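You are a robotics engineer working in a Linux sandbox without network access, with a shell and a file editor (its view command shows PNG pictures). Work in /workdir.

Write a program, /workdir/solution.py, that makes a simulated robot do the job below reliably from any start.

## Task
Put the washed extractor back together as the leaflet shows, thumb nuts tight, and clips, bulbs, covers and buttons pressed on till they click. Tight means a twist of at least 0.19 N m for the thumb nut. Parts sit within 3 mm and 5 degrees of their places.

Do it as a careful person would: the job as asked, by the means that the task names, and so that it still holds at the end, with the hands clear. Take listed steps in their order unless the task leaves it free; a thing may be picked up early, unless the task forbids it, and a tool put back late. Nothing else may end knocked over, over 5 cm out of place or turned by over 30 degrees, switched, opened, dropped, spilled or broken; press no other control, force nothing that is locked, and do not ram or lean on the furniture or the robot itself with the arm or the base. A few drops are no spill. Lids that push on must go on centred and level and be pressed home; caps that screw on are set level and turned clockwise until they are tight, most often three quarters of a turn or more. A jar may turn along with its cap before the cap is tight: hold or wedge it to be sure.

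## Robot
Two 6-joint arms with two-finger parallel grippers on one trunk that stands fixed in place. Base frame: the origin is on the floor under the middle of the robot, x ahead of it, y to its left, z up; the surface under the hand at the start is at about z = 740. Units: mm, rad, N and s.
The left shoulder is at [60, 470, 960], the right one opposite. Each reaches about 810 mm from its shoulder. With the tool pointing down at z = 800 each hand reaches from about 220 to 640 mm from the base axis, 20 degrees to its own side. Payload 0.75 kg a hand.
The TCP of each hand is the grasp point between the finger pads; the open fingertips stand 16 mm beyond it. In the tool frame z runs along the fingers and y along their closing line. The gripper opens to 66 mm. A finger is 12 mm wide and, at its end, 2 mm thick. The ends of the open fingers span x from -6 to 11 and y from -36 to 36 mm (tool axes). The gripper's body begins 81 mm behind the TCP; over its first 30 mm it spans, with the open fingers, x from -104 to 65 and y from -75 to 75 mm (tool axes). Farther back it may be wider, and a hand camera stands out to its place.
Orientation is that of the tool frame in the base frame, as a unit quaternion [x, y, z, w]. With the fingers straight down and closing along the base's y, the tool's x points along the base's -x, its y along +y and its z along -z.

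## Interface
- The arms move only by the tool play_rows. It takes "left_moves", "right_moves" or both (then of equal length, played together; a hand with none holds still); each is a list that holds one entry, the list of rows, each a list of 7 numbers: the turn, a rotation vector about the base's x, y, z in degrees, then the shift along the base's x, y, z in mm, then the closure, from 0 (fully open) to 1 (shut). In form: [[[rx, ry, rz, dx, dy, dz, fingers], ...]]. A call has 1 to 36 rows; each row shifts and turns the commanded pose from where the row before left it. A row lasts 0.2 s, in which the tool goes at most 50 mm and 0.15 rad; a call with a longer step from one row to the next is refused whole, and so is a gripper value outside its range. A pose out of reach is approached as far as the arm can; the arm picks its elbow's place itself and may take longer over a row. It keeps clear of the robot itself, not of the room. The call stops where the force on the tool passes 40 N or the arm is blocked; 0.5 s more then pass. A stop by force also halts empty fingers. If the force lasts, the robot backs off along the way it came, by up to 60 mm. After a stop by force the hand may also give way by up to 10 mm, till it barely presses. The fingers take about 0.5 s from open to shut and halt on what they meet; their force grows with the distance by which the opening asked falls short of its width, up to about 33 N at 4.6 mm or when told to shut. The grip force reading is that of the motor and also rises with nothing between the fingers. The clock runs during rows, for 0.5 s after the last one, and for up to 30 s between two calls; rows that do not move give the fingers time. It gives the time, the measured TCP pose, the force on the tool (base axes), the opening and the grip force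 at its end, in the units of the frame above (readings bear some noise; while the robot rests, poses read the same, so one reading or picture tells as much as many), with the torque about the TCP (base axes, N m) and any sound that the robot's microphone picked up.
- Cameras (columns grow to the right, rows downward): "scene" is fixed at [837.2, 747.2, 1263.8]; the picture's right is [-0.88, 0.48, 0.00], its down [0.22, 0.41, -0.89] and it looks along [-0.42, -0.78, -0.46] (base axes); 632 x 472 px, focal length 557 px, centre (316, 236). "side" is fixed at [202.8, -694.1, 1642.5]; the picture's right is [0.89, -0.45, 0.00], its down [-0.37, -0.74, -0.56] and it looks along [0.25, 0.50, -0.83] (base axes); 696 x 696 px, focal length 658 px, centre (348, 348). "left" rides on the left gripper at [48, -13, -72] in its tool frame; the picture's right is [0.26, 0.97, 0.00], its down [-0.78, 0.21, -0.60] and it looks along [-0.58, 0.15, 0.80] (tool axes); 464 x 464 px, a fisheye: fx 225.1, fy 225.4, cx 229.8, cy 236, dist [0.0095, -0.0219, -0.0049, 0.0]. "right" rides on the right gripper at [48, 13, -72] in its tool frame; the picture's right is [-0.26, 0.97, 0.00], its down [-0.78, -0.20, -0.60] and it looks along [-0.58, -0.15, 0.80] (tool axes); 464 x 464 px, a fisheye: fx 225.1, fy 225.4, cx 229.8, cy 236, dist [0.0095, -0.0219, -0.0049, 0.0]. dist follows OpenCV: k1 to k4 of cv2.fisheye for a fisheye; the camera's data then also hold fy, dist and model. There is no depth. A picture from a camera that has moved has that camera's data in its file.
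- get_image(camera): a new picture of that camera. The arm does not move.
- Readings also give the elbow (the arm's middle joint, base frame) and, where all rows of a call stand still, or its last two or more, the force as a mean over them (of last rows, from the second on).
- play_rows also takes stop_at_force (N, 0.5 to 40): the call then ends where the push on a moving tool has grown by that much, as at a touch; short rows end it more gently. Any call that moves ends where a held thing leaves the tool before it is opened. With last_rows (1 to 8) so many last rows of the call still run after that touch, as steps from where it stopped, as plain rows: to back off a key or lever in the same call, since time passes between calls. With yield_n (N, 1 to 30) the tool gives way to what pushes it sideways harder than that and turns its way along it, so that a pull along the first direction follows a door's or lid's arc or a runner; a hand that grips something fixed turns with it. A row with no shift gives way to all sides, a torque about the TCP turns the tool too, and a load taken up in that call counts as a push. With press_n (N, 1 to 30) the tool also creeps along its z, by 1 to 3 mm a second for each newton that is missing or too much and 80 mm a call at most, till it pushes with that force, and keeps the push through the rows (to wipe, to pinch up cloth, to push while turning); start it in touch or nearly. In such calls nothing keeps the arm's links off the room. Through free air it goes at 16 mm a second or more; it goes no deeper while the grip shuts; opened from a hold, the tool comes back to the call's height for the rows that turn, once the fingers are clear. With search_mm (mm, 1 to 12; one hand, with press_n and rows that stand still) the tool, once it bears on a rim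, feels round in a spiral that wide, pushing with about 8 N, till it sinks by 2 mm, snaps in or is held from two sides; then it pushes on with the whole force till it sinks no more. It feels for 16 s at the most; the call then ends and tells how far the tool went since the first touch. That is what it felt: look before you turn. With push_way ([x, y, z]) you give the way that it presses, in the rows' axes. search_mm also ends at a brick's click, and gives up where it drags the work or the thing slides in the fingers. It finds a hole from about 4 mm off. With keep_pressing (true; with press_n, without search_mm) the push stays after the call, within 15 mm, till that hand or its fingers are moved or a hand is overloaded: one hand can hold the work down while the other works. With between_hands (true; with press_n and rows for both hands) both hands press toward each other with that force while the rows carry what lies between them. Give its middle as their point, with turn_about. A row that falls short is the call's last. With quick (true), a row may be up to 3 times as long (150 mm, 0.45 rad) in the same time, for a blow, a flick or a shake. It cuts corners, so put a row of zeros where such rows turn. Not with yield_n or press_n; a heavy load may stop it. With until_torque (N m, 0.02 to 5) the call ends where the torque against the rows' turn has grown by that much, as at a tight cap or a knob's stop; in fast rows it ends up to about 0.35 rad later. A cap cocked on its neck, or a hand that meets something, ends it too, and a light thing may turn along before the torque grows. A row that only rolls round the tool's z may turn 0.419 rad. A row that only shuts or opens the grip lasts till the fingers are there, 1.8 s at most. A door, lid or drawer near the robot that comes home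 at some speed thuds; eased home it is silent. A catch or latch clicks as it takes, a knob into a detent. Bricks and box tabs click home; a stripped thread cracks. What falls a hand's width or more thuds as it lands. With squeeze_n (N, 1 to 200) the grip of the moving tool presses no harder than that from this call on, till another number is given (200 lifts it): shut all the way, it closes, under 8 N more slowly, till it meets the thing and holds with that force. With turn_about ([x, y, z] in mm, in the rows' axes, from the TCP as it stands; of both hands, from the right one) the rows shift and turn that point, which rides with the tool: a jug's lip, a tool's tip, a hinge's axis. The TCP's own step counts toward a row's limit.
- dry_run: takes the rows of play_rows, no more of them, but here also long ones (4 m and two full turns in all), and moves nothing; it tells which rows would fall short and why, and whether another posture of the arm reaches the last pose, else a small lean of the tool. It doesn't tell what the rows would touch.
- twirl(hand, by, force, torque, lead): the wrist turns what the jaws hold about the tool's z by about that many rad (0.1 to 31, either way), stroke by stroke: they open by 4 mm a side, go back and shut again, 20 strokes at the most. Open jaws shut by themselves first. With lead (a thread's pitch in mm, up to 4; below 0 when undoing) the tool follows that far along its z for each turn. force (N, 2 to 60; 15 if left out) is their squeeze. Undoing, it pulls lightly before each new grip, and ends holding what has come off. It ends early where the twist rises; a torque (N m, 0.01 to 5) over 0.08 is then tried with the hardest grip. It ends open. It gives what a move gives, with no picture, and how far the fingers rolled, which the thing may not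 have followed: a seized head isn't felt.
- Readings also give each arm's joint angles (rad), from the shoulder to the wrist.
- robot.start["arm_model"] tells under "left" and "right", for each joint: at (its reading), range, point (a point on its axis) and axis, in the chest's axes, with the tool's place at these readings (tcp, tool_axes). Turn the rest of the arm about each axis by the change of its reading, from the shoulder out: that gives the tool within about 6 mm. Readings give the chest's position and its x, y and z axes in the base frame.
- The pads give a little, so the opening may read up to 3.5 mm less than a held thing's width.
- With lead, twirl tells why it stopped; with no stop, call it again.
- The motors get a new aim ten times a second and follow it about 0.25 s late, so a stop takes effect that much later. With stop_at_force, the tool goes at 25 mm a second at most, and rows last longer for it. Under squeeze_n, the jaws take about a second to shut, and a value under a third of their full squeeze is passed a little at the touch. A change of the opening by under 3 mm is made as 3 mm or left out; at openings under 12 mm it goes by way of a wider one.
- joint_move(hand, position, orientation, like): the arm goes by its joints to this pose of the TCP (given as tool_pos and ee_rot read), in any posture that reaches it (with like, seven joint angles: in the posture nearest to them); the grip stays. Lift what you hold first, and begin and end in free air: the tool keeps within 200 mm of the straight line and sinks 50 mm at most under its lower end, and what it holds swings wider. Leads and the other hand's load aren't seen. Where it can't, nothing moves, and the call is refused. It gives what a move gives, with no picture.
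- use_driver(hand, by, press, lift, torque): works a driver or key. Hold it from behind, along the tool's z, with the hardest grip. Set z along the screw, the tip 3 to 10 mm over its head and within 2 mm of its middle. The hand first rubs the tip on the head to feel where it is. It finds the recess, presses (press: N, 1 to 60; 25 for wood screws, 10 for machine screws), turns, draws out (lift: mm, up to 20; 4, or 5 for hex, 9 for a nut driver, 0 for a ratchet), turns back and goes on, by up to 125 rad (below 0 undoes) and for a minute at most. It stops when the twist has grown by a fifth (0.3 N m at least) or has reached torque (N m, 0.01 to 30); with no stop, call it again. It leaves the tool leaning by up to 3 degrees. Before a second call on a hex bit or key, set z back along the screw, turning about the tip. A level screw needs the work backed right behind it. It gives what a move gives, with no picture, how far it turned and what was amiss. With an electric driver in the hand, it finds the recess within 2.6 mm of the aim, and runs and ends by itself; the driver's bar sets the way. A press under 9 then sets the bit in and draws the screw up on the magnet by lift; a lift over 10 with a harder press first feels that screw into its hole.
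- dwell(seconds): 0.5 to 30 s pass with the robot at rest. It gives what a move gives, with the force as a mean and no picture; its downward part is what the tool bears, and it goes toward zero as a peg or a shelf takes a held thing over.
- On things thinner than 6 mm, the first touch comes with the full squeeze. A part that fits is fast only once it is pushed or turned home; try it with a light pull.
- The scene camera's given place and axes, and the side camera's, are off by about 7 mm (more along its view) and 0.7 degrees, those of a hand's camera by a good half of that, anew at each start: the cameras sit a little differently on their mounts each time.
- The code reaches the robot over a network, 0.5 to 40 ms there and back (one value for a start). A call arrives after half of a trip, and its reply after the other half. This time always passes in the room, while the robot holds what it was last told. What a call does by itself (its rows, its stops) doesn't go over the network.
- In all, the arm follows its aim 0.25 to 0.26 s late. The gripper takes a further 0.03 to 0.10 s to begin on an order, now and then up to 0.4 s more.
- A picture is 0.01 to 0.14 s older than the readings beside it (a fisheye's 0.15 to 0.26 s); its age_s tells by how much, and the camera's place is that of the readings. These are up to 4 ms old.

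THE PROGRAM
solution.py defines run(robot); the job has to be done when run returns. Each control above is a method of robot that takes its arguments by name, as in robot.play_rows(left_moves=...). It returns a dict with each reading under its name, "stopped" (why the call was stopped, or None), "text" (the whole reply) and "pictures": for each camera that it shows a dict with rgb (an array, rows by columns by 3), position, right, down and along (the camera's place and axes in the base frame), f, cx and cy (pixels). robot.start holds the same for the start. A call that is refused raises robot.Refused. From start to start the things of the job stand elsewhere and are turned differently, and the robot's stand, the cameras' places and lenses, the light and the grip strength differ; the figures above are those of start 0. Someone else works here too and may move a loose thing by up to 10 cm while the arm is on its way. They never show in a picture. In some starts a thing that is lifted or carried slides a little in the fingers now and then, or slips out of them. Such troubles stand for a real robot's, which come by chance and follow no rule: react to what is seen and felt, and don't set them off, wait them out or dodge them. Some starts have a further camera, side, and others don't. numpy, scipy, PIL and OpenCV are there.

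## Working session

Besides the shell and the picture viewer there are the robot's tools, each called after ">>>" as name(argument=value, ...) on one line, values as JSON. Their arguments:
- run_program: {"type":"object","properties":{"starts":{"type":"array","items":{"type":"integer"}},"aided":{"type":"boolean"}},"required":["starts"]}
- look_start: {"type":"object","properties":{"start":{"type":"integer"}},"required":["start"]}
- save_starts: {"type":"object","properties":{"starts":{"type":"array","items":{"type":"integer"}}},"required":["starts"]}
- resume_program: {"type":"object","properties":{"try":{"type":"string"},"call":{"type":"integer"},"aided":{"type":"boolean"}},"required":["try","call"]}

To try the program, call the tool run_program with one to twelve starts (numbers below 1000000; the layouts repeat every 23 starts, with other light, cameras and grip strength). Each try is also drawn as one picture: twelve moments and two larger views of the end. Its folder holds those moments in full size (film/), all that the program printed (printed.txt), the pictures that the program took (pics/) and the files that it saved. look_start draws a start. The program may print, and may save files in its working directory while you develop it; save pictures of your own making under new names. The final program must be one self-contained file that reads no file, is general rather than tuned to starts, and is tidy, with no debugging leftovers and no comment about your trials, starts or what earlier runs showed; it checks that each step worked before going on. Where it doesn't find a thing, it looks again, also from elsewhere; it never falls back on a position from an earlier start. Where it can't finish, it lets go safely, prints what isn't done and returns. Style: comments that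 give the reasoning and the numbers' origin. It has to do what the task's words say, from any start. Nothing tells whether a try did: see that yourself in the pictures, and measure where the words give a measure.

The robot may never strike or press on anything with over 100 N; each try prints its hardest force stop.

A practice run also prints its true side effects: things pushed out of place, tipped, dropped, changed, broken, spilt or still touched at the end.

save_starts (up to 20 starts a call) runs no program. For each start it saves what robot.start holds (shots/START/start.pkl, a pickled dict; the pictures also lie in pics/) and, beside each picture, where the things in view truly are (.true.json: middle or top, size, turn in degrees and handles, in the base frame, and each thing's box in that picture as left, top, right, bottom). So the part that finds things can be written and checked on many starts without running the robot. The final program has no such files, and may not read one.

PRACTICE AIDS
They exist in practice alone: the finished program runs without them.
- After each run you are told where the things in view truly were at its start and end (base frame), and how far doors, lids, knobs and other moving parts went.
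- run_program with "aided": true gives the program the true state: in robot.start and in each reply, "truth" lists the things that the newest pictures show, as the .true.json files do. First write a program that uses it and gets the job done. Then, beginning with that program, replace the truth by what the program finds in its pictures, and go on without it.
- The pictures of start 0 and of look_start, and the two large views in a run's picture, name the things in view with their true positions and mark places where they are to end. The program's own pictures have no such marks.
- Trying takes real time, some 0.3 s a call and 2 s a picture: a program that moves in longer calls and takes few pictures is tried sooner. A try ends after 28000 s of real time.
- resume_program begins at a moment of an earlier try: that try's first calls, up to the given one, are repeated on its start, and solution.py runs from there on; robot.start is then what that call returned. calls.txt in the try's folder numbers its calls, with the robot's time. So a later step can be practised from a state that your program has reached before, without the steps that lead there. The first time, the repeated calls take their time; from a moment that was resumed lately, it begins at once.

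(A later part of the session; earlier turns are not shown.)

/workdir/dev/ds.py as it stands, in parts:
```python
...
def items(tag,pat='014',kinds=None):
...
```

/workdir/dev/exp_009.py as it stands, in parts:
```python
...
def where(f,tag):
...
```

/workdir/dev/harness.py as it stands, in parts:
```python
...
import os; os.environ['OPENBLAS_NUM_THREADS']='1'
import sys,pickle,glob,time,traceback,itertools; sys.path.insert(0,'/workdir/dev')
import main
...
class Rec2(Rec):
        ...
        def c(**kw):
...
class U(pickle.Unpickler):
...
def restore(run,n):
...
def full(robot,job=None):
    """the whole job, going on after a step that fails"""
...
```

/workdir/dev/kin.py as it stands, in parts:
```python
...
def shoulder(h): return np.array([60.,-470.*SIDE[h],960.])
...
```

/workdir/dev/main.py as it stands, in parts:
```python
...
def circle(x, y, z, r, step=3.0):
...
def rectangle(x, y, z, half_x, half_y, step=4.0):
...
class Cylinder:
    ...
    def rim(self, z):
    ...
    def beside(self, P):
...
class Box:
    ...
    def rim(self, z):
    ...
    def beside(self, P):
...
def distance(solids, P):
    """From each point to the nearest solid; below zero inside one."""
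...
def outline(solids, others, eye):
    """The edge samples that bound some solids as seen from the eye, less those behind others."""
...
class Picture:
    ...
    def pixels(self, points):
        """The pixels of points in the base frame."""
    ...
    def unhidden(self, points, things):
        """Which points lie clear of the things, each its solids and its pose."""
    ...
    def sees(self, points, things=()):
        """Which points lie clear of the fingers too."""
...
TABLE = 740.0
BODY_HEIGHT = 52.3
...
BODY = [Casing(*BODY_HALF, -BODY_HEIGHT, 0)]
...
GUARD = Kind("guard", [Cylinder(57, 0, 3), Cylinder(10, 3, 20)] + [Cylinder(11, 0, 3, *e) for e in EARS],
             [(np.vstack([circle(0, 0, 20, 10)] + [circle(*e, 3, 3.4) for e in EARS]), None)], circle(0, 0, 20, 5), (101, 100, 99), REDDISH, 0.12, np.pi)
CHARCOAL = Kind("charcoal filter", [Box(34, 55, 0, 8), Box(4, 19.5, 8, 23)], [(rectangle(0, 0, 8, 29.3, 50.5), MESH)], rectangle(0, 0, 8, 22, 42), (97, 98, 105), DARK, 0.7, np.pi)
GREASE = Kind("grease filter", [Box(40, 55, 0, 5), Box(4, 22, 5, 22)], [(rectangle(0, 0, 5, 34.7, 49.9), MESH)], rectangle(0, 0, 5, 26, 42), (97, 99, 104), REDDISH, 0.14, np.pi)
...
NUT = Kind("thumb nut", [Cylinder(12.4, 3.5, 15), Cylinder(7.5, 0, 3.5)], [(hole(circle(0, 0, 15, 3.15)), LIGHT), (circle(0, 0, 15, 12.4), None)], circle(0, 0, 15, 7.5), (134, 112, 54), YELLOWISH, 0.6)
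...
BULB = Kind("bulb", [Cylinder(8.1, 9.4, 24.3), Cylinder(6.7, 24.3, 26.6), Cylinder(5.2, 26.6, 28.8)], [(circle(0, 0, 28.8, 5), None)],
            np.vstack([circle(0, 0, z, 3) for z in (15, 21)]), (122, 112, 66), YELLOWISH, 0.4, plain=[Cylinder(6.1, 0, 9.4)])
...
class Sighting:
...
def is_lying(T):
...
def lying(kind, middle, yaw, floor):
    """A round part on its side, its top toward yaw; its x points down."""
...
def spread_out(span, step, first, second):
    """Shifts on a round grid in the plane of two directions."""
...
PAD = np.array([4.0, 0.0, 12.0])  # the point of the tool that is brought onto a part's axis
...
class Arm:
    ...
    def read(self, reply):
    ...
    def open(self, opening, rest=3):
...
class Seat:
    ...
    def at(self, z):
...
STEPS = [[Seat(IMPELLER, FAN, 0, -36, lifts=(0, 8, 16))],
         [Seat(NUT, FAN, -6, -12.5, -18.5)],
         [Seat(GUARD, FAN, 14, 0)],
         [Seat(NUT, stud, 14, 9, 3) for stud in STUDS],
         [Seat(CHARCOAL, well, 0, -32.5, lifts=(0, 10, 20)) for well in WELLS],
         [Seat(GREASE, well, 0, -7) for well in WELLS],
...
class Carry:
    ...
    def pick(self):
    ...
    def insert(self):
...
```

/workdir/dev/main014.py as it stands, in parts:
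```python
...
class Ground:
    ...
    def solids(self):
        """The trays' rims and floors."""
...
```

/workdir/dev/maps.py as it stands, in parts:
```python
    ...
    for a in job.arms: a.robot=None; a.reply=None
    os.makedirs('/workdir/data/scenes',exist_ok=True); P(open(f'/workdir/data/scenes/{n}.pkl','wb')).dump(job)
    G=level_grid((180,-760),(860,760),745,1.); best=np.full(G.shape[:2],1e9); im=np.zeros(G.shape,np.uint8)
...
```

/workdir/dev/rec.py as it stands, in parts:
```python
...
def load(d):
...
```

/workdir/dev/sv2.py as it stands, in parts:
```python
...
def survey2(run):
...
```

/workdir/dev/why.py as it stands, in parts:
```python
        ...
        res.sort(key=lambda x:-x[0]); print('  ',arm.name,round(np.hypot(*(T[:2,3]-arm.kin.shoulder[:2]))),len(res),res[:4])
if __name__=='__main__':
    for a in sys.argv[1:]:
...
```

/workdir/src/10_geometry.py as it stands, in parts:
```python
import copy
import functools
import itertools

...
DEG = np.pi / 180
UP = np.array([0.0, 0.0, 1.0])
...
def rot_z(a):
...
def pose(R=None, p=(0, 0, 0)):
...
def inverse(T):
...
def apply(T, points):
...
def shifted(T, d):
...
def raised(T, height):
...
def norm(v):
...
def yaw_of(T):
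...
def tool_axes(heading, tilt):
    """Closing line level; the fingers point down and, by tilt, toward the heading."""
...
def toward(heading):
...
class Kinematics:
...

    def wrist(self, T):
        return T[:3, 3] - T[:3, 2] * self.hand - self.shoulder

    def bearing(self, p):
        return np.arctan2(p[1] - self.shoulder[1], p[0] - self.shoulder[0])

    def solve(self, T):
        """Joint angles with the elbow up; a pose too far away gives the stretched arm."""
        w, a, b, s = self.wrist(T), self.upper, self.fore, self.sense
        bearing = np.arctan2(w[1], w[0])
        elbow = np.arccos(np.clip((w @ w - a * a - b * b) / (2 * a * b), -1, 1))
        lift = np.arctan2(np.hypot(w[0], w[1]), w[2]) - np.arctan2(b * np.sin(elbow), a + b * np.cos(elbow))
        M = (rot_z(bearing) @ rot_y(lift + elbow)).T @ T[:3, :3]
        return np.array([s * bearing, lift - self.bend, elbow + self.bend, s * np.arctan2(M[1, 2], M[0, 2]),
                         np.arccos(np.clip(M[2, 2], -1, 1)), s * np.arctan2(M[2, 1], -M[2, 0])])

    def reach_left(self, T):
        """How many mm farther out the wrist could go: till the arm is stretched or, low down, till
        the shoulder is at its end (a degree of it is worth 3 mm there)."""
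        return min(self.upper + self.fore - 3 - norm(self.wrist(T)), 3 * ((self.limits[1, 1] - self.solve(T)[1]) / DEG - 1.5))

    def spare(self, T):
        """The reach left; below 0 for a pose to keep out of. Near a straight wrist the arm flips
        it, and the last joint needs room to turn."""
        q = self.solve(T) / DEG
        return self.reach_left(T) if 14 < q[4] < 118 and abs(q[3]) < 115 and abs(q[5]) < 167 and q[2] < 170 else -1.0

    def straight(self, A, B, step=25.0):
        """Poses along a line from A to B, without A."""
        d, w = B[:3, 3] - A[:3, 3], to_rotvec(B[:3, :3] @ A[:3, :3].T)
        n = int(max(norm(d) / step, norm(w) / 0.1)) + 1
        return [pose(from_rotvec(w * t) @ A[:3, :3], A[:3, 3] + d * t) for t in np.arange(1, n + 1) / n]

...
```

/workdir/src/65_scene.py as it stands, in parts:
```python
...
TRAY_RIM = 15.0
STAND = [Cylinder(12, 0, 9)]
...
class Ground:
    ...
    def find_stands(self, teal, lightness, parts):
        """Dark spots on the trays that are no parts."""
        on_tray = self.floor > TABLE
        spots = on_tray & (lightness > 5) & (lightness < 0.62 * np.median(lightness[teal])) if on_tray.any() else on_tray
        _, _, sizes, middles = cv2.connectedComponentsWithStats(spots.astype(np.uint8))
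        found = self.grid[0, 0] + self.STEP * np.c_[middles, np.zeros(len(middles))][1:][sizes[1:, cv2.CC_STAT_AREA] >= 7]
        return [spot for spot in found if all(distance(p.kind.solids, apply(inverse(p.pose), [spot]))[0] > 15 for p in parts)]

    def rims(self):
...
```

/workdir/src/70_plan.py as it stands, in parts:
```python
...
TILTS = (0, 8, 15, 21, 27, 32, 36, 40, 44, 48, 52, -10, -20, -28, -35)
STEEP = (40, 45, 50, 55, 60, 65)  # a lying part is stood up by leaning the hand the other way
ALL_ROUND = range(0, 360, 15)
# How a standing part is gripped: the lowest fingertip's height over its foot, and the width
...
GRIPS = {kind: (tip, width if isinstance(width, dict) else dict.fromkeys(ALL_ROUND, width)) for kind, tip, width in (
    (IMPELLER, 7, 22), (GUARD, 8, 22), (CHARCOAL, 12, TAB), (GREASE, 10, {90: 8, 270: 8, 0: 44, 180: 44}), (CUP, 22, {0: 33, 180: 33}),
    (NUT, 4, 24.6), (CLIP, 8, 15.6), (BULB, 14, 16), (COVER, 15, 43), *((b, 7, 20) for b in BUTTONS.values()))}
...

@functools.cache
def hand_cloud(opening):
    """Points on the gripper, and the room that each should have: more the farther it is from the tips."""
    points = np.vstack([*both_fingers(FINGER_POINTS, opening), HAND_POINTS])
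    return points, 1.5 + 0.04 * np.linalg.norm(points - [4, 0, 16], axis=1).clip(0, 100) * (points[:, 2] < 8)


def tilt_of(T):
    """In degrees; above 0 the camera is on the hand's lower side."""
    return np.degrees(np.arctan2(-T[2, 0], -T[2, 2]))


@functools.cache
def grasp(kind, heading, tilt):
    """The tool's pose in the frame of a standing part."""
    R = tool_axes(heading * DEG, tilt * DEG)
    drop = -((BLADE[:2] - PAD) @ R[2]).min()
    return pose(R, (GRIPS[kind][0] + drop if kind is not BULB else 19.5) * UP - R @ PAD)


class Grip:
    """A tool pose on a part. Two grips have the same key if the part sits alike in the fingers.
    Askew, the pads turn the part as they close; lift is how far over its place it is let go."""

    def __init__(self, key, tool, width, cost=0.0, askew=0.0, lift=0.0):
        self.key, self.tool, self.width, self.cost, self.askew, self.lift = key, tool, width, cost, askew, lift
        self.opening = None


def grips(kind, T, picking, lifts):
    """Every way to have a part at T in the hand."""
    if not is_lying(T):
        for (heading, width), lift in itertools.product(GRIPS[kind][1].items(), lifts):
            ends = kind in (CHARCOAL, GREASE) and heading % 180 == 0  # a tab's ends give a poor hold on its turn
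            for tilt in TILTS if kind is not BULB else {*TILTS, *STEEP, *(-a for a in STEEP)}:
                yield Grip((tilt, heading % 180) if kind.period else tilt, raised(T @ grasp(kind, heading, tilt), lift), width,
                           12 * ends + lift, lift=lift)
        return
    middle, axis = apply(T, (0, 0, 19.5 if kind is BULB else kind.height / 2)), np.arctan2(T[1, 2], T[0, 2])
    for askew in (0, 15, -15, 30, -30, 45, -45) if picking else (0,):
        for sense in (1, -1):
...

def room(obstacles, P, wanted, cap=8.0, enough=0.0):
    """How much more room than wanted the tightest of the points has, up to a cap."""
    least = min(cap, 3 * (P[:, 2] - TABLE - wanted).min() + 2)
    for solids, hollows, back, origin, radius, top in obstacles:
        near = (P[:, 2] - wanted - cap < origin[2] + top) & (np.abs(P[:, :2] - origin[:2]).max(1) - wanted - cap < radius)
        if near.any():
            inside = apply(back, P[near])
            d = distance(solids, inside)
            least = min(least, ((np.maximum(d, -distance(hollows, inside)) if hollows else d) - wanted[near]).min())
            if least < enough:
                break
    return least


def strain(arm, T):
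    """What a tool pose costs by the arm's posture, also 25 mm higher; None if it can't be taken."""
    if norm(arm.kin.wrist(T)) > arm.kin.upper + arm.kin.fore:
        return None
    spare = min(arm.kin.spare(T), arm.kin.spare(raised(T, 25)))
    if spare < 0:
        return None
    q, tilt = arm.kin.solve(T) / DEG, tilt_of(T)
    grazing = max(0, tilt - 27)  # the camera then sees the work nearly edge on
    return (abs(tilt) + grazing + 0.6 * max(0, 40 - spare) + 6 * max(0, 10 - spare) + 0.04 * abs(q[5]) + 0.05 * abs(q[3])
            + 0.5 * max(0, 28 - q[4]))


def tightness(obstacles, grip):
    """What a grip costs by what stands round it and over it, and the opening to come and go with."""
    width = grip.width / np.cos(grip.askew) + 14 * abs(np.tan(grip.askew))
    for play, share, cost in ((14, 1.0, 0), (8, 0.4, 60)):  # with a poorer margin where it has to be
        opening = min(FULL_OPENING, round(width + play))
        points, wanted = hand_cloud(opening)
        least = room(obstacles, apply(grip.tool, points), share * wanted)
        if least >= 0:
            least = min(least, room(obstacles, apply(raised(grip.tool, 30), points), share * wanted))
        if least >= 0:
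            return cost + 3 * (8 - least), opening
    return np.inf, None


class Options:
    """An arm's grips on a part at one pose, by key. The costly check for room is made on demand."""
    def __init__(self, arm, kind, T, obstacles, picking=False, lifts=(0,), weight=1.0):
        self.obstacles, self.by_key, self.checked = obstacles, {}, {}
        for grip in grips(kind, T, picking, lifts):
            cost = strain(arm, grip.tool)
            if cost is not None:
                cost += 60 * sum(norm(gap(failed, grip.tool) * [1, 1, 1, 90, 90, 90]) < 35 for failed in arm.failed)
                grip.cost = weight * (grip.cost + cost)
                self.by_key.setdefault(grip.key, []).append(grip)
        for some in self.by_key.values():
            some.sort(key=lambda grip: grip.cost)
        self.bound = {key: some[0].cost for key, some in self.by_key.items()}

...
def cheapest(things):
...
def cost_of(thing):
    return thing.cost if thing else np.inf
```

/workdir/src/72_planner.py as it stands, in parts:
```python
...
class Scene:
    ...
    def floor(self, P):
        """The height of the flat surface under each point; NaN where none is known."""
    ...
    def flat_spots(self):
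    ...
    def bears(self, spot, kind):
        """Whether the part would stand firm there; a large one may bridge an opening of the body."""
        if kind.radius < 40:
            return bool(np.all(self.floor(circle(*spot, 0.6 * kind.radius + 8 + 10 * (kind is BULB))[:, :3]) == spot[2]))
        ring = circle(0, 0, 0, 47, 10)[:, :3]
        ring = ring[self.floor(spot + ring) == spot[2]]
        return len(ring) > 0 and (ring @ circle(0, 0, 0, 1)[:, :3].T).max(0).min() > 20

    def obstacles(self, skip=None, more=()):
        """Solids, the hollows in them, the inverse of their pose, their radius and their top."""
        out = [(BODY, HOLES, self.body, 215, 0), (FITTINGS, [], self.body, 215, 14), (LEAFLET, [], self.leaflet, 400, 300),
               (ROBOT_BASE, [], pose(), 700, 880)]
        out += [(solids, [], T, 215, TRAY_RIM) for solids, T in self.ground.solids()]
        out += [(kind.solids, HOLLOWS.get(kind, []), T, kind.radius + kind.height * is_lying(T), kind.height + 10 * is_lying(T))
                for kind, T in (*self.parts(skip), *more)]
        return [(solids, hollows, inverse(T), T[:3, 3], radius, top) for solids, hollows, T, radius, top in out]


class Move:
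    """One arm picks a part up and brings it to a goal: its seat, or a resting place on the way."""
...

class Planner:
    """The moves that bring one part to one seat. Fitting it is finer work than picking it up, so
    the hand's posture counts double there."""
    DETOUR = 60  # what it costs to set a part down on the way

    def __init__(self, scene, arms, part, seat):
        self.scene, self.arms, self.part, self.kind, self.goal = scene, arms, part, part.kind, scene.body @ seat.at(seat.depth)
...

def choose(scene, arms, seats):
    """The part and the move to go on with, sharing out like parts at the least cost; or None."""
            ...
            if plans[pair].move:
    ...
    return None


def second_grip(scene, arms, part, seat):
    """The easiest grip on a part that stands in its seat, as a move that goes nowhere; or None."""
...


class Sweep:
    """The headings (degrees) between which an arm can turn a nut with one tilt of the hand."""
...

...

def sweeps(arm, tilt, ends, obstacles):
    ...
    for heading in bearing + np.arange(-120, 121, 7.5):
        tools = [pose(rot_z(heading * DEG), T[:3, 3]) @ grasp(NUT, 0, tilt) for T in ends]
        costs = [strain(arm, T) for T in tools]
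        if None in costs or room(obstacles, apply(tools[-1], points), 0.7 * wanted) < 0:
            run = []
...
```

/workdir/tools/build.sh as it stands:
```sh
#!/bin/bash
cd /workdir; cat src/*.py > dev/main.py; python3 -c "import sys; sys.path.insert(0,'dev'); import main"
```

```bash
cd /workdir; sed -i 's/\[spot\]))\[0\] > 15 for p in parts/[spot]))[0] > 8 for p in parts/' src/65_scene.py; python3 - <<'E'
p='/workdir/src/10_geometry.py'; s=open(p).read()
a=s.index('    def wrist(self'); b=s.index('    def straight(')
s=s[:a]+'''    def wrist(self, T):
        return T[..., :3, 3] - T[..., :3, 2] * self.hand - self.shoulder

    def bearing(self, p):
        return np.arctan2(p[1] - self.shoulder[1], p[0] - self.shoulder[0])

    def solve(self, T):
        """Joint angles with the elbow up, for a pose or a stack of them. A pose too far away gives
        the stretched arm."""
        (x, y, z), a, b, s = self.wrist(T).T, self.upper, self.fore, self.sense
        bearing = np.arctan2(y, x)
        elbow = np.arccos(np.clip((x * x + y * y + z * z - a * a - b * b) / (2 * a * b), -1, 1))
        lift = np.arctan2(np.hypot(x, y), z) - np.arctan2(b * np.sin(elbow), a + b * np.cos(elbow))
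        cb, sb, cp, sp = np.cos(bearing), np.sin(bearing), np.cos(lift + elbow), np.sin(lift + elbow)
        forearm = np.array([[cb * cp, sb * cp, -sp], [-sb, cb, 0 * cb], [cb * sp, sb * sp, cp]])
        M = np.einsum("ij...,...jk->ik...", forearm, T[..., :3, :3])
        return np.array([s * bearing, lift - self.bend, elbow + self.bend, s * np.arctan2(M[1, 2], M[0, 2]),
                         np.arccos(np.clip(M[2, 2], -1, 1)), s * np.arctan2(M[2, 1], -M[2, 0])]).T

    def reach_left(self, T):
        """How many mm farther out the wrist could go: till the arm is stretched or, low down, till
        the shoulder is at its end (a degree of it is worth 3 mm there)."""
        return np.minimum(self.upper + self.fore - 3 - np.linalg.norm(self.wrist(T), axis=-1),
                          3 * ((self.limits[1, 1] - self.solve(T).T[1]) / DEG - 1.5))

    def spare(self, T):
        """The reach left; below 0 for a pose to keep out of. Near a straight wrist the arm flips
        it, and the last joint needs room to turn."""
        q = self.solve(T).T / DEG
        return np.where((14 < q[4]) & (q[4] < 118) & (abs(q[3]) < 115) & (abs(q[5]) < 167) & (q[2] < 170), self.reach_left(T), -1.0)

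'''+s[b:]
open(p,'w').write(s)

p='/workdir/src/70_plan.py'; s=open(p).read()
s=s.replace("return np.degrees(np.arctan2(-T[2, 0], -T[2, 2]))","return np.degrees(np.arctan2(-T[..., 2, 0], -T[..., 2, 2]))")
a=s.index('class Grip:'); b=s.index('def room(')
s=s[:a]+'''@dataclasses.dataclass
class Grip:
    """A tool pose on a part. Two grips have the same key if the part sits alike in the fingers.
    Askew, the pads turn the part as they close; lift is how far over its place it is let go."""
    key: object
    tool: np.ndarray
    width: float
    cost: float = 0.0
    askew: float = 0.0
    lift: float = 0.0
    opening: float = None


@functools.cache
def standing_grips(kind, lifts):
    """Every way to have a standing part in the hand, in its frame."""
    out = []
    for (heading, width), lift in itertools.product(GRIPS[kind][1].items(), lifts):
        ends = kind in (CHARCOAL, GREASE) and heading % 180 == 0  # a tab's ends give a poor hold on its turn
        for tilt in TILTS if kind is not BULB else {*TILTS, *STEEP}:
            out.append(Grip((tilt, heading % 180) if kind.period else tilt, raised(grasp(kind, heading, tilt), lift), width, 12 * ends + lift, lift=lift))
    return out


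@functools.cache
def lying_grips(kind, picking):
    """Every way to have a lying part in the hand, in a level frame at its foot with x toward its top."""
    out = []
    for askew in (0, 15, -15) if picking else (0,):
        for sense in (1, -1):
            for key in (*STEEP, 70, 80, 90, 100, 108, 114, 120, 126, 132):  # the tilt once the part stands
                R = tool_axes(askew * DEG + (sense < 0) * np.pi, sense * (key - 90) * DEG)
                out.append(Grip(sense * key, pose(R, (BULB_GRIP, 0, 0) - R @ PAD), 2 * kind.radius, 2 * abs(askew), askew * DEG))
            for tilt in TILTS:  # by its two ends, only to bring it nearer
                R = tool_axes(askew * DEG + sense * np.pi / 2, tilt * DEG)
                out.append(Grip((tilt, sense), pose(R, (kind.height / 2, 0, 0) - R @ PAD), kind.height, 15 + 2 * abs(askew), askew * DEG))
    return out


'''+s[b:]
s=s.replace("(GRIPS[kind][0] + drop if kind is not BULB else 19.5)","(GRIPS[kind][0] + drop if kind is not BULB else BULB_GRIP)")
s=s.replace("STEEP = (40, 45, 50, 55, 60, 65)  # a lying part is stood up by leaning the hand the other way\n","STEEP = (40, 45, 50, 55, 60, -40, -45)  # a lying bulb is stood up by leaning the hand the other way\nBULB_GRIP = 18.5  # the pads' middle over its foot\n")
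s=s.replace("for key in (*STEEP, 70,","for key in (40, 45, 50, 55, 60, 70,")
a=s.index('def strain('); b=s.index('def tightness(')
s=s[:a]+'''def strain(arm, tools):
    """What each of a stack of tool poses costs by the arm's posture, also 25 mm higher, and by what
    went wrong near it; infinite if it can't be taken."""
    spare = np.minimum(arm.kin.spare(tools), arm.kin.spare(pose(p=25 * UP) @ tools))
    q, tilt = arm.kin.solve(tools).T / DEG, tilt_of(tools)
    grazing = np.maximum(0, tilt - 27)  # the camera then sees the work nearly edge on
    cost = (abs(tilt) + grazing + 0.6 * np.maximum(0, 40 - spare) + 6 * np.maximum(0, 10 - spare) + 0.04 * abs(q[5]) + 0.05 * abs(q[3])
            + 0.5 * np.maximum(0, 28 - q[4]))
    for failed in arm.failed:
        cost += 60 * (np.linalg.norm((tools - failed) * [64, 64, 64, 1], axis=(1, 2)) < 35)  # 35 mm or 22 degrees
    return np.where(spare < 0, np.inf, cost)


'''+s[b:]
a=s.index('        for grip in grips(kind, T, picking, lifts):'); b=s.index('        for some in self.by_key.values():')
s=s[:a]+'''        if is_lying(T):
            grips, T = lying_grips(kind, picking), pose(rot_z(np.arctan2(T[1, 2], T[0, 2])), T[:3, 3])
        else:
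            grips = standing_grips(kind, lifts)
        tools = T @ np.array([grip.tool for grip in grips])
        for grip, tool, cost in zip(grips, tools, strain(arm, tools)):
            if cost < np.inf:
                self.by_key.setdefault(grip.key, []).append(dataclasses.replace(grip, tool=tool, cost=weight * (grip.cost + cost)))
'''+s[b:]
s+='''
def easiest(options):
    """The cost of the easiest of all arms' grips."""
    return cost_of(cheapest(own.easiest() for own in options.values()))


'''
s=s.replace("    return thing.cost if thing else np.inf\n\n\n\n","    return thing.cost if thing else np.inf\n\n\n")
open(p,'w').write(s)
p='/workdir/src/10_geometry.py'; s=open(p).read()
s=s.replace("import copy\n","import copy\nimport dataclasses\n"); open(p,'w').write(s)

p='/workdir/src/72_planner.py'; s=open(p).read()
s=s.replace('''            return bool(np.all(self.floor(circle(*spot, 0.6 * kind.radius + 8 + 10 * (kind is BULB))[:, :3]) == spot[2]))''',
'''            reach = 0.6 * kind.radius + 8 + 14 * (kind is BULB)  # a bulb may topple
            return bool(np.all(self.floor(spot + spread_out(reach, reach / 3, *np.eye(3)[:2])) == spot[2]))''')
s=s.replace('''        out += [(solids, [], T, 215, TRAY_RIM) for solids, T in self.ground.solids()]
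''','''        out += [(solids, [], T, 215, TRAY_RIM) for solids, T in self.ground.rims()]
        out += [(STAND, [], pose(p=spot), 12, 9) for spot in self.ground.stands]
''')
a=s.index('class Planner:'); b=s.index('def choose(')
s=s[:a]+'''@functools.cache
def footprint(kind):
    """Points all over a standing part's foot, close enough that no stud fits between them."""
    P = spread_out(kind.radius, 5, *np.eye(3)[:2])
    return np.vstack([P[np.min([solid.beside(P) for solid in kind.solids], 0) < 0], kind.rims[::2, :3]])


class Planner:
    """The moves that bring one part to one seat. Fitting it is finer work than picking it up, so
    the hand's posture counts double there. A lying part is stood up first."""
    DETOUR = 60  # what it costs to set a part down on the way

    def __init__(self, scene, arms, part, seat):
        self.scene, self.arms, self.part, self.kind, self.goal = scene, arms, part, part.kind, scene.body @ seat.at(seat.depth)
        self.picks = {arm: Options(arm, self.kind, part.pose, scene.obstacles(), picking=True) for arm in arms}
        self.places = self.options_at(self.goal, lifts=seat.lifts, weight=2)
        self.direct = None if is_lying(part.pose) else self.match(self.picks, self.places, self.goal)
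        if self.direct:
            self.direct.seat = seat
        self.estimate = min(cost_of(self.direct), easiest(self.picks) + easiest(self.places) + self.DETOUR + 40)
        if is_lying(part.pose):  # it had better stay with the arm that is to fit it
            self.estimate = min(self.estimate, *(cost_of(self.picks[arm].easiest()) + cost_of(self.places[arm].easiest()) for arm in arms))

    def options_at(self, T, **how):
        obstacles = self.scene.obstacles(self.part, [(self.kind, T)])
        return {arm: Options(arm, self.kind, T, obstacles, **how) for arm in self.arms}

    def match(self, picks, places, goal):
        return cheapest(match(arm, picks[arm], places[arm], goal) for arm in self.arms)

    @functools.cached_property
    def move(self):
        """The first move, or None."""
        return self.direct if cost_of(self.direct) <= self.estimate else cheapest([self.direct, self.relayed()])

    def resting_places(self, upright, avoid):
        """Poses in which the part can wait, the likeliest to serve first."""
        kind, scene, out = self.kind, self.scene, []
        givers, takers = ([arm for arm in self.arms if options[arm].easiest()] for options in (self.picks, self.places))
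        if not takers or not givers:
            return
        spots, obstacles = scene.flat_spots(), scene.obstacles(self.part)
        if avoid or is_lying(self.part.pose):
            spots = spots[(spots[:, 2] < TABLE + 10) & (distance(BODY, apply(inverse(scene.body), spots)) > 30)]
        for T in avoid:
            spots = spots[distance(BODY, apply(inverse(T), spots)) > kind.radius + 30]
        far = sum(np.min([np.maximum(np.hypot(*(spots - arm.kin.shoulder)[:, :2].T), 540) for arm in arms], 0) ** 3
                  for arms in ((givers, takers) if upright else (givers,)))
        far = far + 2e4 * np.hypot(*(spots - self.goal[:3, 3])[:, :2].T) + 1e6 * np.maximum(320 - spots[:, 0], 0)  # the table ends near the robot
        turns = range(0, 180, 15) if kind.period else (0,) if upright else range(0, 360, 45)
        for spot in spots[np.argsort(far)[:2500]]:
            if any(norm(spot - taken) < (22 if upright and kind is not BULB else 45) for taken in out) or not scene.bears(spot, kind):
                continue
            for yaw in np.array(turns) * DEG + yaw_of(scene.body):
                T = pose(rot_z(yaw), spot) if upright else lying(kind, spot, yaw, spot[2])
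                P = apply(T, footprint(kind))
                P[:, 2] = np.maximum(P[:, 2], spot[2] + 6)
                if room(obstacles, P, np.full(len(P), 5.5), 0) >= 0:
                    out.append(spot)
                    yield T

    def onward(self, T, there):
        """What the rest of the way costs from a resting place, given the grips there."""
        if is_lying(T):
            upright = pose(p=apply(T, (self.kind.radius, 0, self.kind.height / 2)))
            return cost_of(self.match(there, self.options_at(upright), upright))
        return min(cost_of(self.match(there, self.places, self.goal)), easiest(there) + easiest(self.places) + 3 * self.DETOUR)

    def relayed(self, avoid=()):
        """The move to the best resting place, which keeps clear of the body at some poses; or None."""
        best = None
        for upright in (True, False) if is_lying(self.part.pose) else (True,):
            served = 0
            for T in itertools.islice(self.resting_places(upright, avoid), 200):
                there = self.options_at(T)
                first = self.match(self.picks, there, T)
                if first:
                    first.cost += self.onward(T, there) + self.DETOUR * (1 if upright else 3)
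                    best, served = cheapest([best, first]), served + (first.cost < np.inf)
                if served > 20 or not (first or any(self.picks[arm].best(key) for arm in self.arms for key in self.picks[arm].bound if key in STEEP or not upright or not is_lying(self.part.pose))):
                    break
        return best if cost_of(best) < np.inf else None


'''+s[b:]
a=s.index('def second_grip('); b=s.index('class Sweep:')
s=s[:a]+'''def grip_in_place(scene, arms, kind, poses, seat):
    """The easiest grip on a part in its seat that serves at all these poses of the body, as a move
    that goes nowhere; or None."""
    moves = []
    for arm in arms:
        T = scene.body @ seat.at(seat.depth)
        options = Options(arm, kind, T, scene.obstacles(None, [(kind, T)]))
        for grip in (grip for some in options.by_key.values() for grip in some):
            grip.cost = max(grip.cost, *strain(arm, np.array([P @ inverse(scene.body) @ grip.tool for P in poses])))
        options.rank()
        grip = options.easiest()
        moves += [Move(arm, grip, grip, T, seat)] if cost_of(grip) < np.inf else []
    return cheapest(moves)


def lane(body, shift):
    """The body's poses as it is slid along."""
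    return [shifted(body, share * shift) for share in np.linspace(0, 1, int(norm(shift) / 15) + 2)[1:]]


def in_lane(parts, poses):
    return [p for p in parts if min(distance(BODY, apply(inverse(T) @ p.pose, p.kind.rims[:, :3])).min() for T in poses) < 12]


def way_to_pull(scene, arms, part):
    """How far and which way to pull the body toward the robot so that the hand gets at a part
    behind it; None if that gains little."""
    def pick_cost(scene):
        return easiest({arm: Options(arm, part.kind, part.pose, scene.obstacles(), picking=True) for arm in arms})

    def leeway(T):
        return min((distance(solids, apply(inverse(tray) @ T, BODY[0].rim(8 - BODY_HEIGHT)[:, :3])).min() for solids, tray in scene.ground.rims()), default=99)

    best, found = pick_cost(scene) - 40, None
    for length, heading in itertools.product(range(30, 111, 10), np.arange(150, 211, 6) * DEG):
        shift = (length + 12) * toward(heading)  # 12 mm more than needed
        poses, trial = lane(scene.body, shift), copy.copy(scene)
        blockers = in_lane(scene.loose, poses)
        trial.body, trial.loose = shifted(scene.body, length * toward(heading)), [p for p in scene.loose if p not in blockers]
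        cost = 0.3 * length + 10 * len(blockers) + 2 * max(0, 20 - min(map(leeway, poses)))
        off_table = apply(poses[-1], BODY[0].rim(0)[:, :3])[:, 0].min() < 225 or poses[-1][0, 3] < 370
        if cost < best and part not in blockers and not off_table and min(map(leeway, poses)) > min(3, leeway(scene.body) - 2):
            cost += pick_cost(trial)
            if cost < best:
                best, found = cost, shift
    return found


'''+s[b:]
s=s.replace('''        tools = [pose(rot_z(heading * DEG), T[:3, 3]) @ grasp(NUT, 0, tilt) for T in ends]
        costs = [strain(arm, T) for T in tools]
        if None in costs or room(''','''        tools = np.array([pose(rot_z(heading * DEG), T[:3, 3]) @ grasp(NUT, 0, tilt) for T in ends])
        costs = strain(arm, tools)
        if max(costs) == np.inf or room(''')
open(p,'w').write(s)
p='/workdir/src/70_plan.py'; s=open(p).read()
s=s.replace('''        for some in self.by_key.values():
            some.sort''','''        self.rank()

    def rank(self):
        for some in self.by_key.values():
            some.sort''')
open(p,'w').write(s)
E
tools/build.sh; cat > dev/plan.py <<'E'
import sys; sys.path.insert(0,'/workdir/dev')
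from harness import *
def scene_of(n):
    job=U(open(f'/workdir/data/scenes/{n}.pkl','rb')).load() if str(n).isdigit() else restore(n,min(int(os.path.basename(f)[:-4]) for f in glob.glob(f'/workdir/runs/{n}/ck/*.pkl')))
    return job.arms,job.scene
def d(m):
    f=lambda T:str(round(tilt_of(T)))
    return f"{m.arm.name[0]}{f(m.pick.tool)}"+(f"/{f(m.place.tool)}" if f(m.pick.tool)!=f(m.place.tool) else '')+(f'^{m.place.lift}' if m.place.lift else '')+(f'~{m.pick.askew/DEG:.0f}' if m.pick.askew else '')+(f'!{m.pick.cost:.0f}' if m.pick.cost>110 else '')+(f'!!{m.place.cost:.0f}' if m.place.cost>(170 if m.seat else 130) else '')
def hard(m): return abs(tilt_of(m.place.tool))>33 or m.pick.cost>110 or m.place.cost>170
if __name__=='__main__':
  for n in sys.argv[1:]:
    arms,sc=scene_of(n); t=time.time(); out=[]; home=sc.body; moves=0
    for step in STEPS:
        seats=list(step); k=0
        while seats:
            kind=seats[0].kind; c=choose(sc,arms,seats); k+=1
            if k<6 and (not c or c[1].pick.cost>110) and any(f.kind is GUARD for f in sc.fitted):
                p=c[0] if c else [p for p in sc.loose if p.kind is kind][0]; sh=way_to_pull(sc,arms,p)
                if sh is not None:
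                    poses=lane(sc.body,sh); B=in_lane(sc.loose,poses); g=grip_in_place(sc,arms,GUARD,poses,STEPS[2][0]); out.append(f'PULL{sh[:2].round().tolist()} {g and d(g)}')
                    for b in B:
                        m=Planner(sc,arms,b,[s for st in STEPS for s in st if s.kind is b.kind][0]).relayed(poses); out.append('aside '+b.kind.name[:4]+' '+(d(m) if m else 'FAIL')); moves+=1
                        if m: b.pose=m.goal
                    sc.body=poses[-1]; continue
            if not c or k>9:
                Q=[p for p in sc.loose if p.kind is kind]
                out.append(kind.name[:5]+f' FAIL{[p.pose[:2,3].round().tolist() for p in Q]}')
                for p,s in zip(Q,seats): sc.loose.remove(p); sc.fitted.append(Sighting(kind,s.at(s.depth),1))
                break
            p,m=c; s=m.seat; moves+=1
            if not s:
                if hard(m) or kind is BULB: out.append(kind.name[:4]+' '+d(m)+'>'+('L' if is_lying(m.goal) else '')+('B' if m.goal[2,3]>770 else ''))
                p.pose=m.goal; continue
            if hard(m): out.append(kind.name[:4]+' '+d(m))
            sc.loose.remove(p); sc.fitted.append(Sighting(kind,s.at(s.depth),1)); seats.remove(s)
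    if sc.body is not home: g=grip_in_place(sc,arms,GUARD,[home],STEPS[2][0]); out.append(f'BACK {g and d(g)}')
    print(n,f'{time.time()-t:.0f}s {moves}:',' | '.join(out).replace('.0',''),flush=True)
E
(python3 dev/plan.py {0..11} > /tmp/a.txt 2>&1 &  python3 dev/plan.py {12..22} > /tmp/b.txt 2>&1; wait); cat /tmp/a.txt /tmp/b.txt | tail -30
```

```text
Still running in the background as job /tmp/bash_jobs.1000/b05f6d944102 (pid 6338).
```

```bash
cat /tmp/a.txt /tmp/b.txt | tail -30
```

```text
0 33s 26: grea l-35 | bulb r0>L | bulb r45/-45> | bulb l-30/60>
1 26s 23: thum r-35 | bulb r15>L | bulb r45/-45> | bulb l-20>L | bulb l45/-45>
2 94s 29: impel FAIL[[480, 480]] | thum r-35 | bulb r45/-45> | bulb FAIL[[482, 186]]
3 30s 23: impe l-35^16!117 | bulb r-40/50> | bulb l45/-45>
4 29s 24: thum l-35 | bulb r0>L | bulb r45/-45> | PULL[-90, 19] l21 | aside red  l0 | bulb l42~-15!126>L | bulb l45/-45> | BACK l21
5 32s 23: impe l-35^16!117 | bulb r45/-45~-15!119> | bulb l-10>L | bulb l45/-45> | grea l-35
6 19s 21: thum l-35 | PULL[-72, 8] l21 | aside gree l0 | bulb r36>L | bulb r45/-45> | bulb FAIL[[771, 358]] | BACK l21
7 53s 29: bulb r-30/60~-15> | bulb l-40/50>
8 49s 25: char r-35^10!!172 | grea r-35 | bulb r-40/50> | bulb l-40/50> | lamp r-28!124
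9 122s 40: impel FAIL[[440, 380]] | char l-35>B | char r-35^10 | greas FAIL[[440, 240]] | bulb r-40/50~-15> | bulb l45/-45>
10 36s 21: thum r36 | bulb l45/-45> | bulb FAIL[[355, -314]]
11 39s 22: guar r-35 | bulb l-35/55~-15> | bulb r-35/55~-15>
12 24s 21: guar r-35 | thum l40 | clip r40!111 | bulb l45/-45~-15!128> | bulb r-45/45~15!158> | PULL[-91, 10] l27 | gree l-35 | BACK l27
13 40s 27: thum l-35 | bulb r0>L | bulb r45/-45> | PULL[-82, 0] l21 | aside red  l0 | aside gree l0 | bulb l30>L | bulb l45/-45> | BACK l21
14 103s 33: impel FAIL[[530, 490]] | bulb l0>L | bulb l45/-45> | bulb r24~15!118>L | bulb r45/-45>
15 24s 23: bulb l-30/60~15> | PULL[-51, 11] r15 | aside lamp l0 | bulb r-36>L | bulb r45/-45> | BACK r15
16 21s 21: guar r-35 | thum r44 | bulb l-30/60> | bulb r45/-45>
17 41s 26: char r-35 | grea r-35 | bulb l45/-45> | bulb FAIL[[728, -369]]
18 89s 31: impel FAIL[[360, 280]] | bulb l-30/60> | bulb r-30/60~-15>
19 56s 26: char l40^20!!198 | grea l40 | bulb r0>L | bulb r45/-45> | bulb r-30/60> | PULL[-72, 8] r0 | gree r44 | BACK r0
20 39s 25: thum r-35 | bulb r0>L | bulb r45/-45> | bulb l45/-45>
21 92s 31: impel FAIL[[590, 460]] | bulb l45/-45> | bulb r45/-45>
```

```bash
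cd /workdir; kill -- -$(cat /tmp/bash_jobs.1000/b05f6d944102/pid) 2>/dev/null; cat > /tmp/w.py <<'E'
import sys; sys.path.insert(0,'/workdir/dev')
from plan import *
for n,at in ((2,(482,186)),(6,(771,358)),(10,(355,-314)),(17,(728,-369))):
    arms,sc=scene_of(n); sc.loose=[p for p in sc.loose if p.kind in (BULB,COVER,CUP,*BUTTONS.values())]
    p=min(sc.loose,key=lambda p:norm(p.pose[:2,3]-at)); print(n,p.pose[:3,3],p.pose[:3,2],[c[:2].round().tolist() for c in sc.ground.stands],[(q.kind.name,q.pose[:2,3].round().tolist()) for q in sc.loose if q is not p and norm(q.middle-p.middle)<70],[round(float(Box(*h,0,0).beside(apply(inverse(T),[p.middle]))[0])) for h,T in sc.ground.trays])
    for a in arms:
        o=Options(a,BULB,p.pose,sc.obstacles(),picking=True); print('  ',a.name,len(o.bound),[(k,round(o.best(k).cost)) for k in o.bound if o.best(k)])
E
python3 /tmp/w.py; python3 -m cProfile -s cumtime dev/plan.py 3 | head -32 | cut -c1-130
```

```text
2 [481.6 185.5 751.9] [ 0.9  0.5 -0. ] [[460.0, -282.0], [467.0, 205.0]] [] [-17, 437]
   left 48 []
   right 0 []
6 [771.1 357.9 748. ] [-0.6  0.8 -0. ] [[418.0, 254.0]] [] [115, 604]
   left 0 []
   right 0 []
10 [ 354.8 -313.7  751.8] [ 0.6 -0.8 -0. ] [[462.0, -306.0], [462.0, 208.0]] [] [501, -20]
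   left 0 []
   right 45 []
17 [ 728.2 -369.3  747.7] [-0.7  0.7  0. ] [[465.0, -376.0], [463.0, 110.0]] [] [439, 22]
   left 0 []
   right 17 []
3 38s 23: impe l-35^16!117 | bulb r-40/50> | bulb l45/-45>
         9882107 function calls (9650696 primitive calls) in 38.221 seconds

   Ordered by: cumulative time

   ncalls  tottime  percall  cumtime  percall filename:lineno(function)
    513/1    0.005    0.000   38.244   38.244 {built-in method builtins.exec}
        1    0.010    0.010   38.244   38.244 plan.py:1(<module>)
       23    0.001    0.000   37.744    1.641 main.py:1526(choose)
216592/14936    0.051    0.000   34.880    0.002 {built-in method builtins.min}
14551/1022    0.015    0.000   34.879    0.034 main.py:1354(cheapest)
     7336    0.037    0.000   34.842    0.005 main.py:1334(best)
    16561    0.152    0.000   34.778    0.002 main.py:1300(tightness)
    36168    9.839    0.000   34.705    0.001 main.py:1273(room)
      429    0.001    0.000   30.531    0.071 main.py:1469(match)
     1287    0.002    0.000   30.528    0.024 main.py:1470(<genexpr>)
      858    0.017    0.000   30.526    0.036 main.py:1433(match)
       23    0.000    0.000   30.417    1.322 functools.py:1009(__get__)
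       23    0.000    0.000   30.417    1.322 main.py:1472(move)
        5    0.017    0.003   30.417    6.083 main.py:1510(relayed)
      190    0.012    0.000   16.904    0.089 main.py:1503(onward)
  1762239   15.948    0.000   15.948    0.000 {method 'reduce' of 'numpy.ufunc' objects}
   896502    0.327    0.000   15.503    0.000 {method 'max' of 'numpy.ndarray' objects}
   896502    0.190    0.000   15.176    0.000 _methods.py:41(_amax)
   144337    3.736    0.000    8.736    0.000 main.py:274(distance)
       46    0.001    0.000    7.326    0.159 main.py:1454(__init__)
      302    0.001    0.000    4.350    0.014 main.py:1362(easiest)
      906    0.001    0.000    4.348    0.005 main.py:1364(<genexpr>)
      660    0.003    0.000    4.347    0.007 main.py:1346(easiest)
   192994    2.485    0.000    3.869    0.000 main.py:265(beside)
      754    0.170    0.000    1.711    0.002 main.py:1317(__init__)
      331    0.003    0.000    1.568    0.005 main.py:1465(options_at)
```

```bash
cd /workdir; cat > /tmp/st.py <<'E'
import sys; sys.path.insert(0,'/workdir/dev')
from sv2 import *
from plan import scene_of
out=[]
for run,at in (('007_start2',(490,190)),('007_start10',(362,-322)),('014_start17',(720,-360))):
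    arms,pics,body,T=survey2(run); _,sc=scene_of(int(run.split('start')[1]))
    c=sorted([p for p in pics if p.sees(np.array([[*at,748.]]),[(BODY,body)])[0]],key=lambda p:norm(p.pose[:3,3]-[*at,748]))[:2]
    for p in c:
        u=p.pixels(np.array([*at,748.])).astype(int); im=cv2.resize(np.pad(p.raw,((50,50),(50,50),(0,0)))[u[1]:u[1]+100,u[0]:u[0]+100,::-1],None,fx=5,fy=5,interpolation=cv2.INTER_CUBIC)
        for h,Q in sc.ground.trays:
            for d,z,col in ((0,15,(0,0,255)),(8,15,(255,0,0))):
                for v in p.pixels(apply(Q,rectangle(0,0,z,*(h-d))[:,:3])): cv2.circle(im,tuple(((v-u+50.5)*5).astype(int)),1,col,-1)
        out.append(im)
cv2.imwrite('/workdir/v/m1.png',np.vstack([np.hstack(out[::2]),np.hstack(out[1::2])]))
E
python3 /tmp/st.py
```

```text
(no output)
```

View /workdir/v/m1.png

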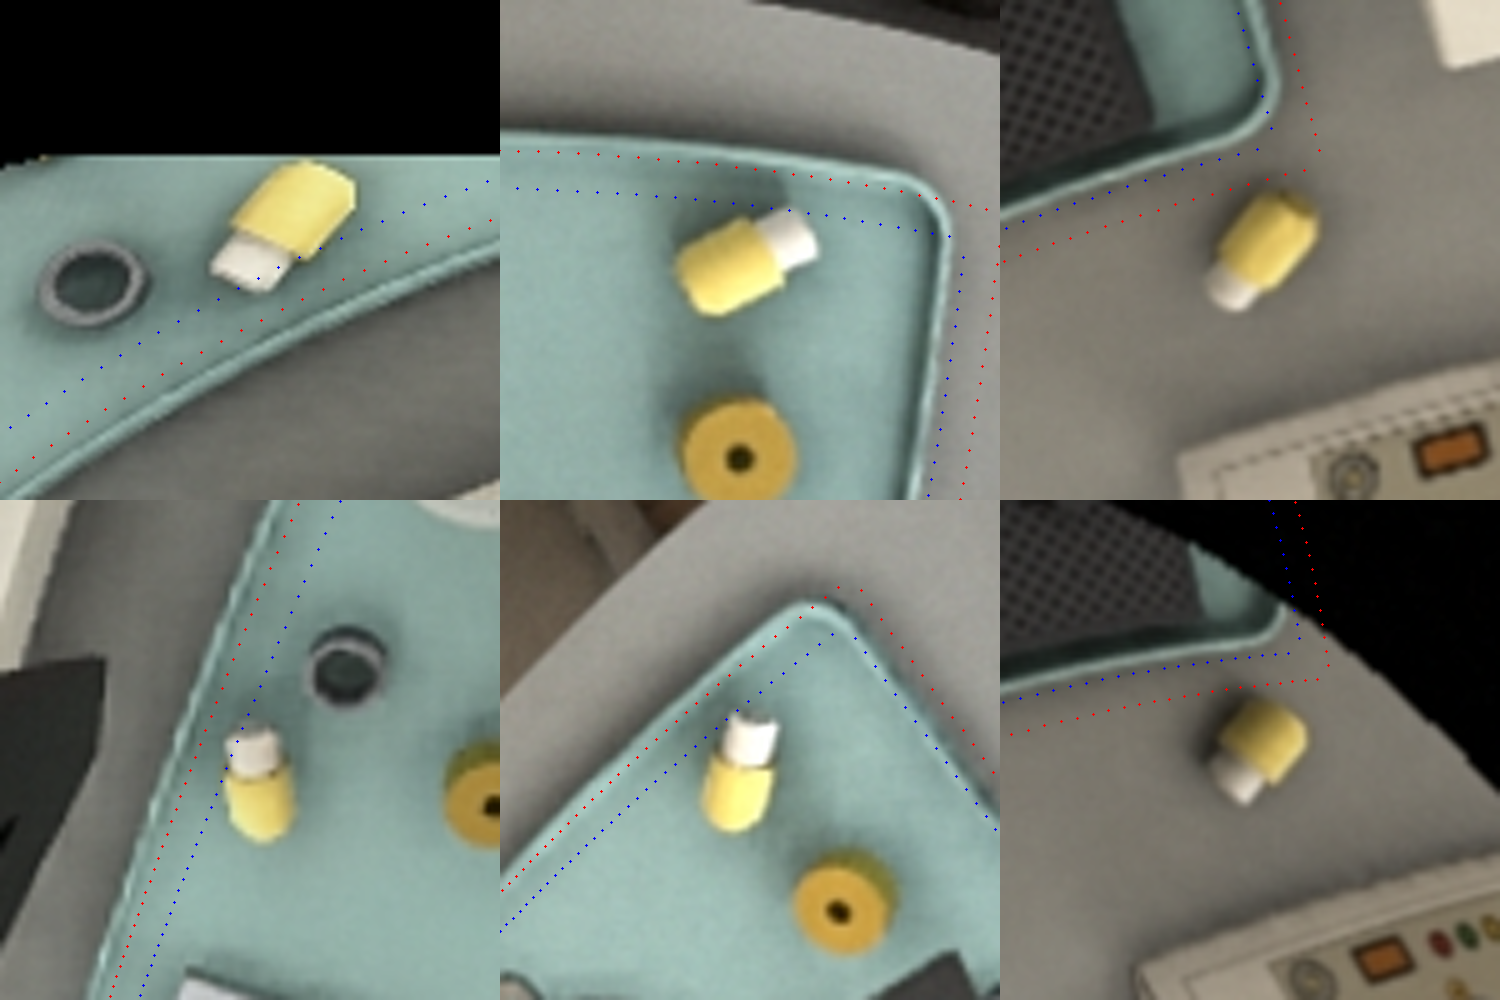

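```bash
cd /workdir; cat > /tmp/tr.py <<'E'
import sys; sys.path.insert(0,'/workdir/dev')
from sv2 import *
from plan import scene_of
V=[]
for run in ('007_start2','007_start10','014_start17'):
    arms,pics,body,T=survey2(run); _,sc=scene_of(int(run.split('start')[1]))
    for h,Q in sc.ground.trays:
        Q=Q@pose(rot_z(np.pi/2*(h[0]<h[1])))
        for p in pics:
            if norm(p.pose[:2,3]-Q[:2,3])<200: V.append((p,Q,sc.things()))
print(len(V))
def run(hx,hy,z):
    tray=[Box(hx,hy,0,z,corner=10)]; out=[]
    for p,Q,things in V:
        def edges(T):
            E=outline(tray,[],apply(inverse(T),p.pose[:3,3])); return [(E[p.unhidden(apply(T,E[:,:3]),things)],(-1,.5,.5))]
        f=Fit(p,Q,edges,(12,8,5,3,2),Q,[10,10,1.5,.3*DEG,.3*DEG,3*DEG]); out.append((f.support,f.count,f.pose[2,3]-TABLE))
    out=np.array(out); return out[:,0].mean().round(3),out[:,2].mean().round(2)
for hx,hy,z in ((175,120,14),(172,120,14),(170,120,14),(175,118,14),(172,118,14),(170,115,14),(172,118,12),(172,118,16)): print(hx,hy,z,run(hx,hy,z))
E
python3 /tmp/tr.py
```

```text
38
175 120 14 (np.float64(0.78), np.float64(-1.75))
172 120 14 (np.float64(0.782), np.float64(-1.57))
170 120 14 (np.float64(0.771), np.float64(-1.51))
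175 118 14 (np.float64(0.766), np.float64(-0.18))
172 118 14 (np.float64(0.781), np.float64(-0.1))
170 115 14 (np.float64(0.773), np.float64(2.19))
172 118 12 (np.float64(0.781), np.float64(0.8))
172 118 16 (np.float64(0.781), np.float64(-0.98))
```

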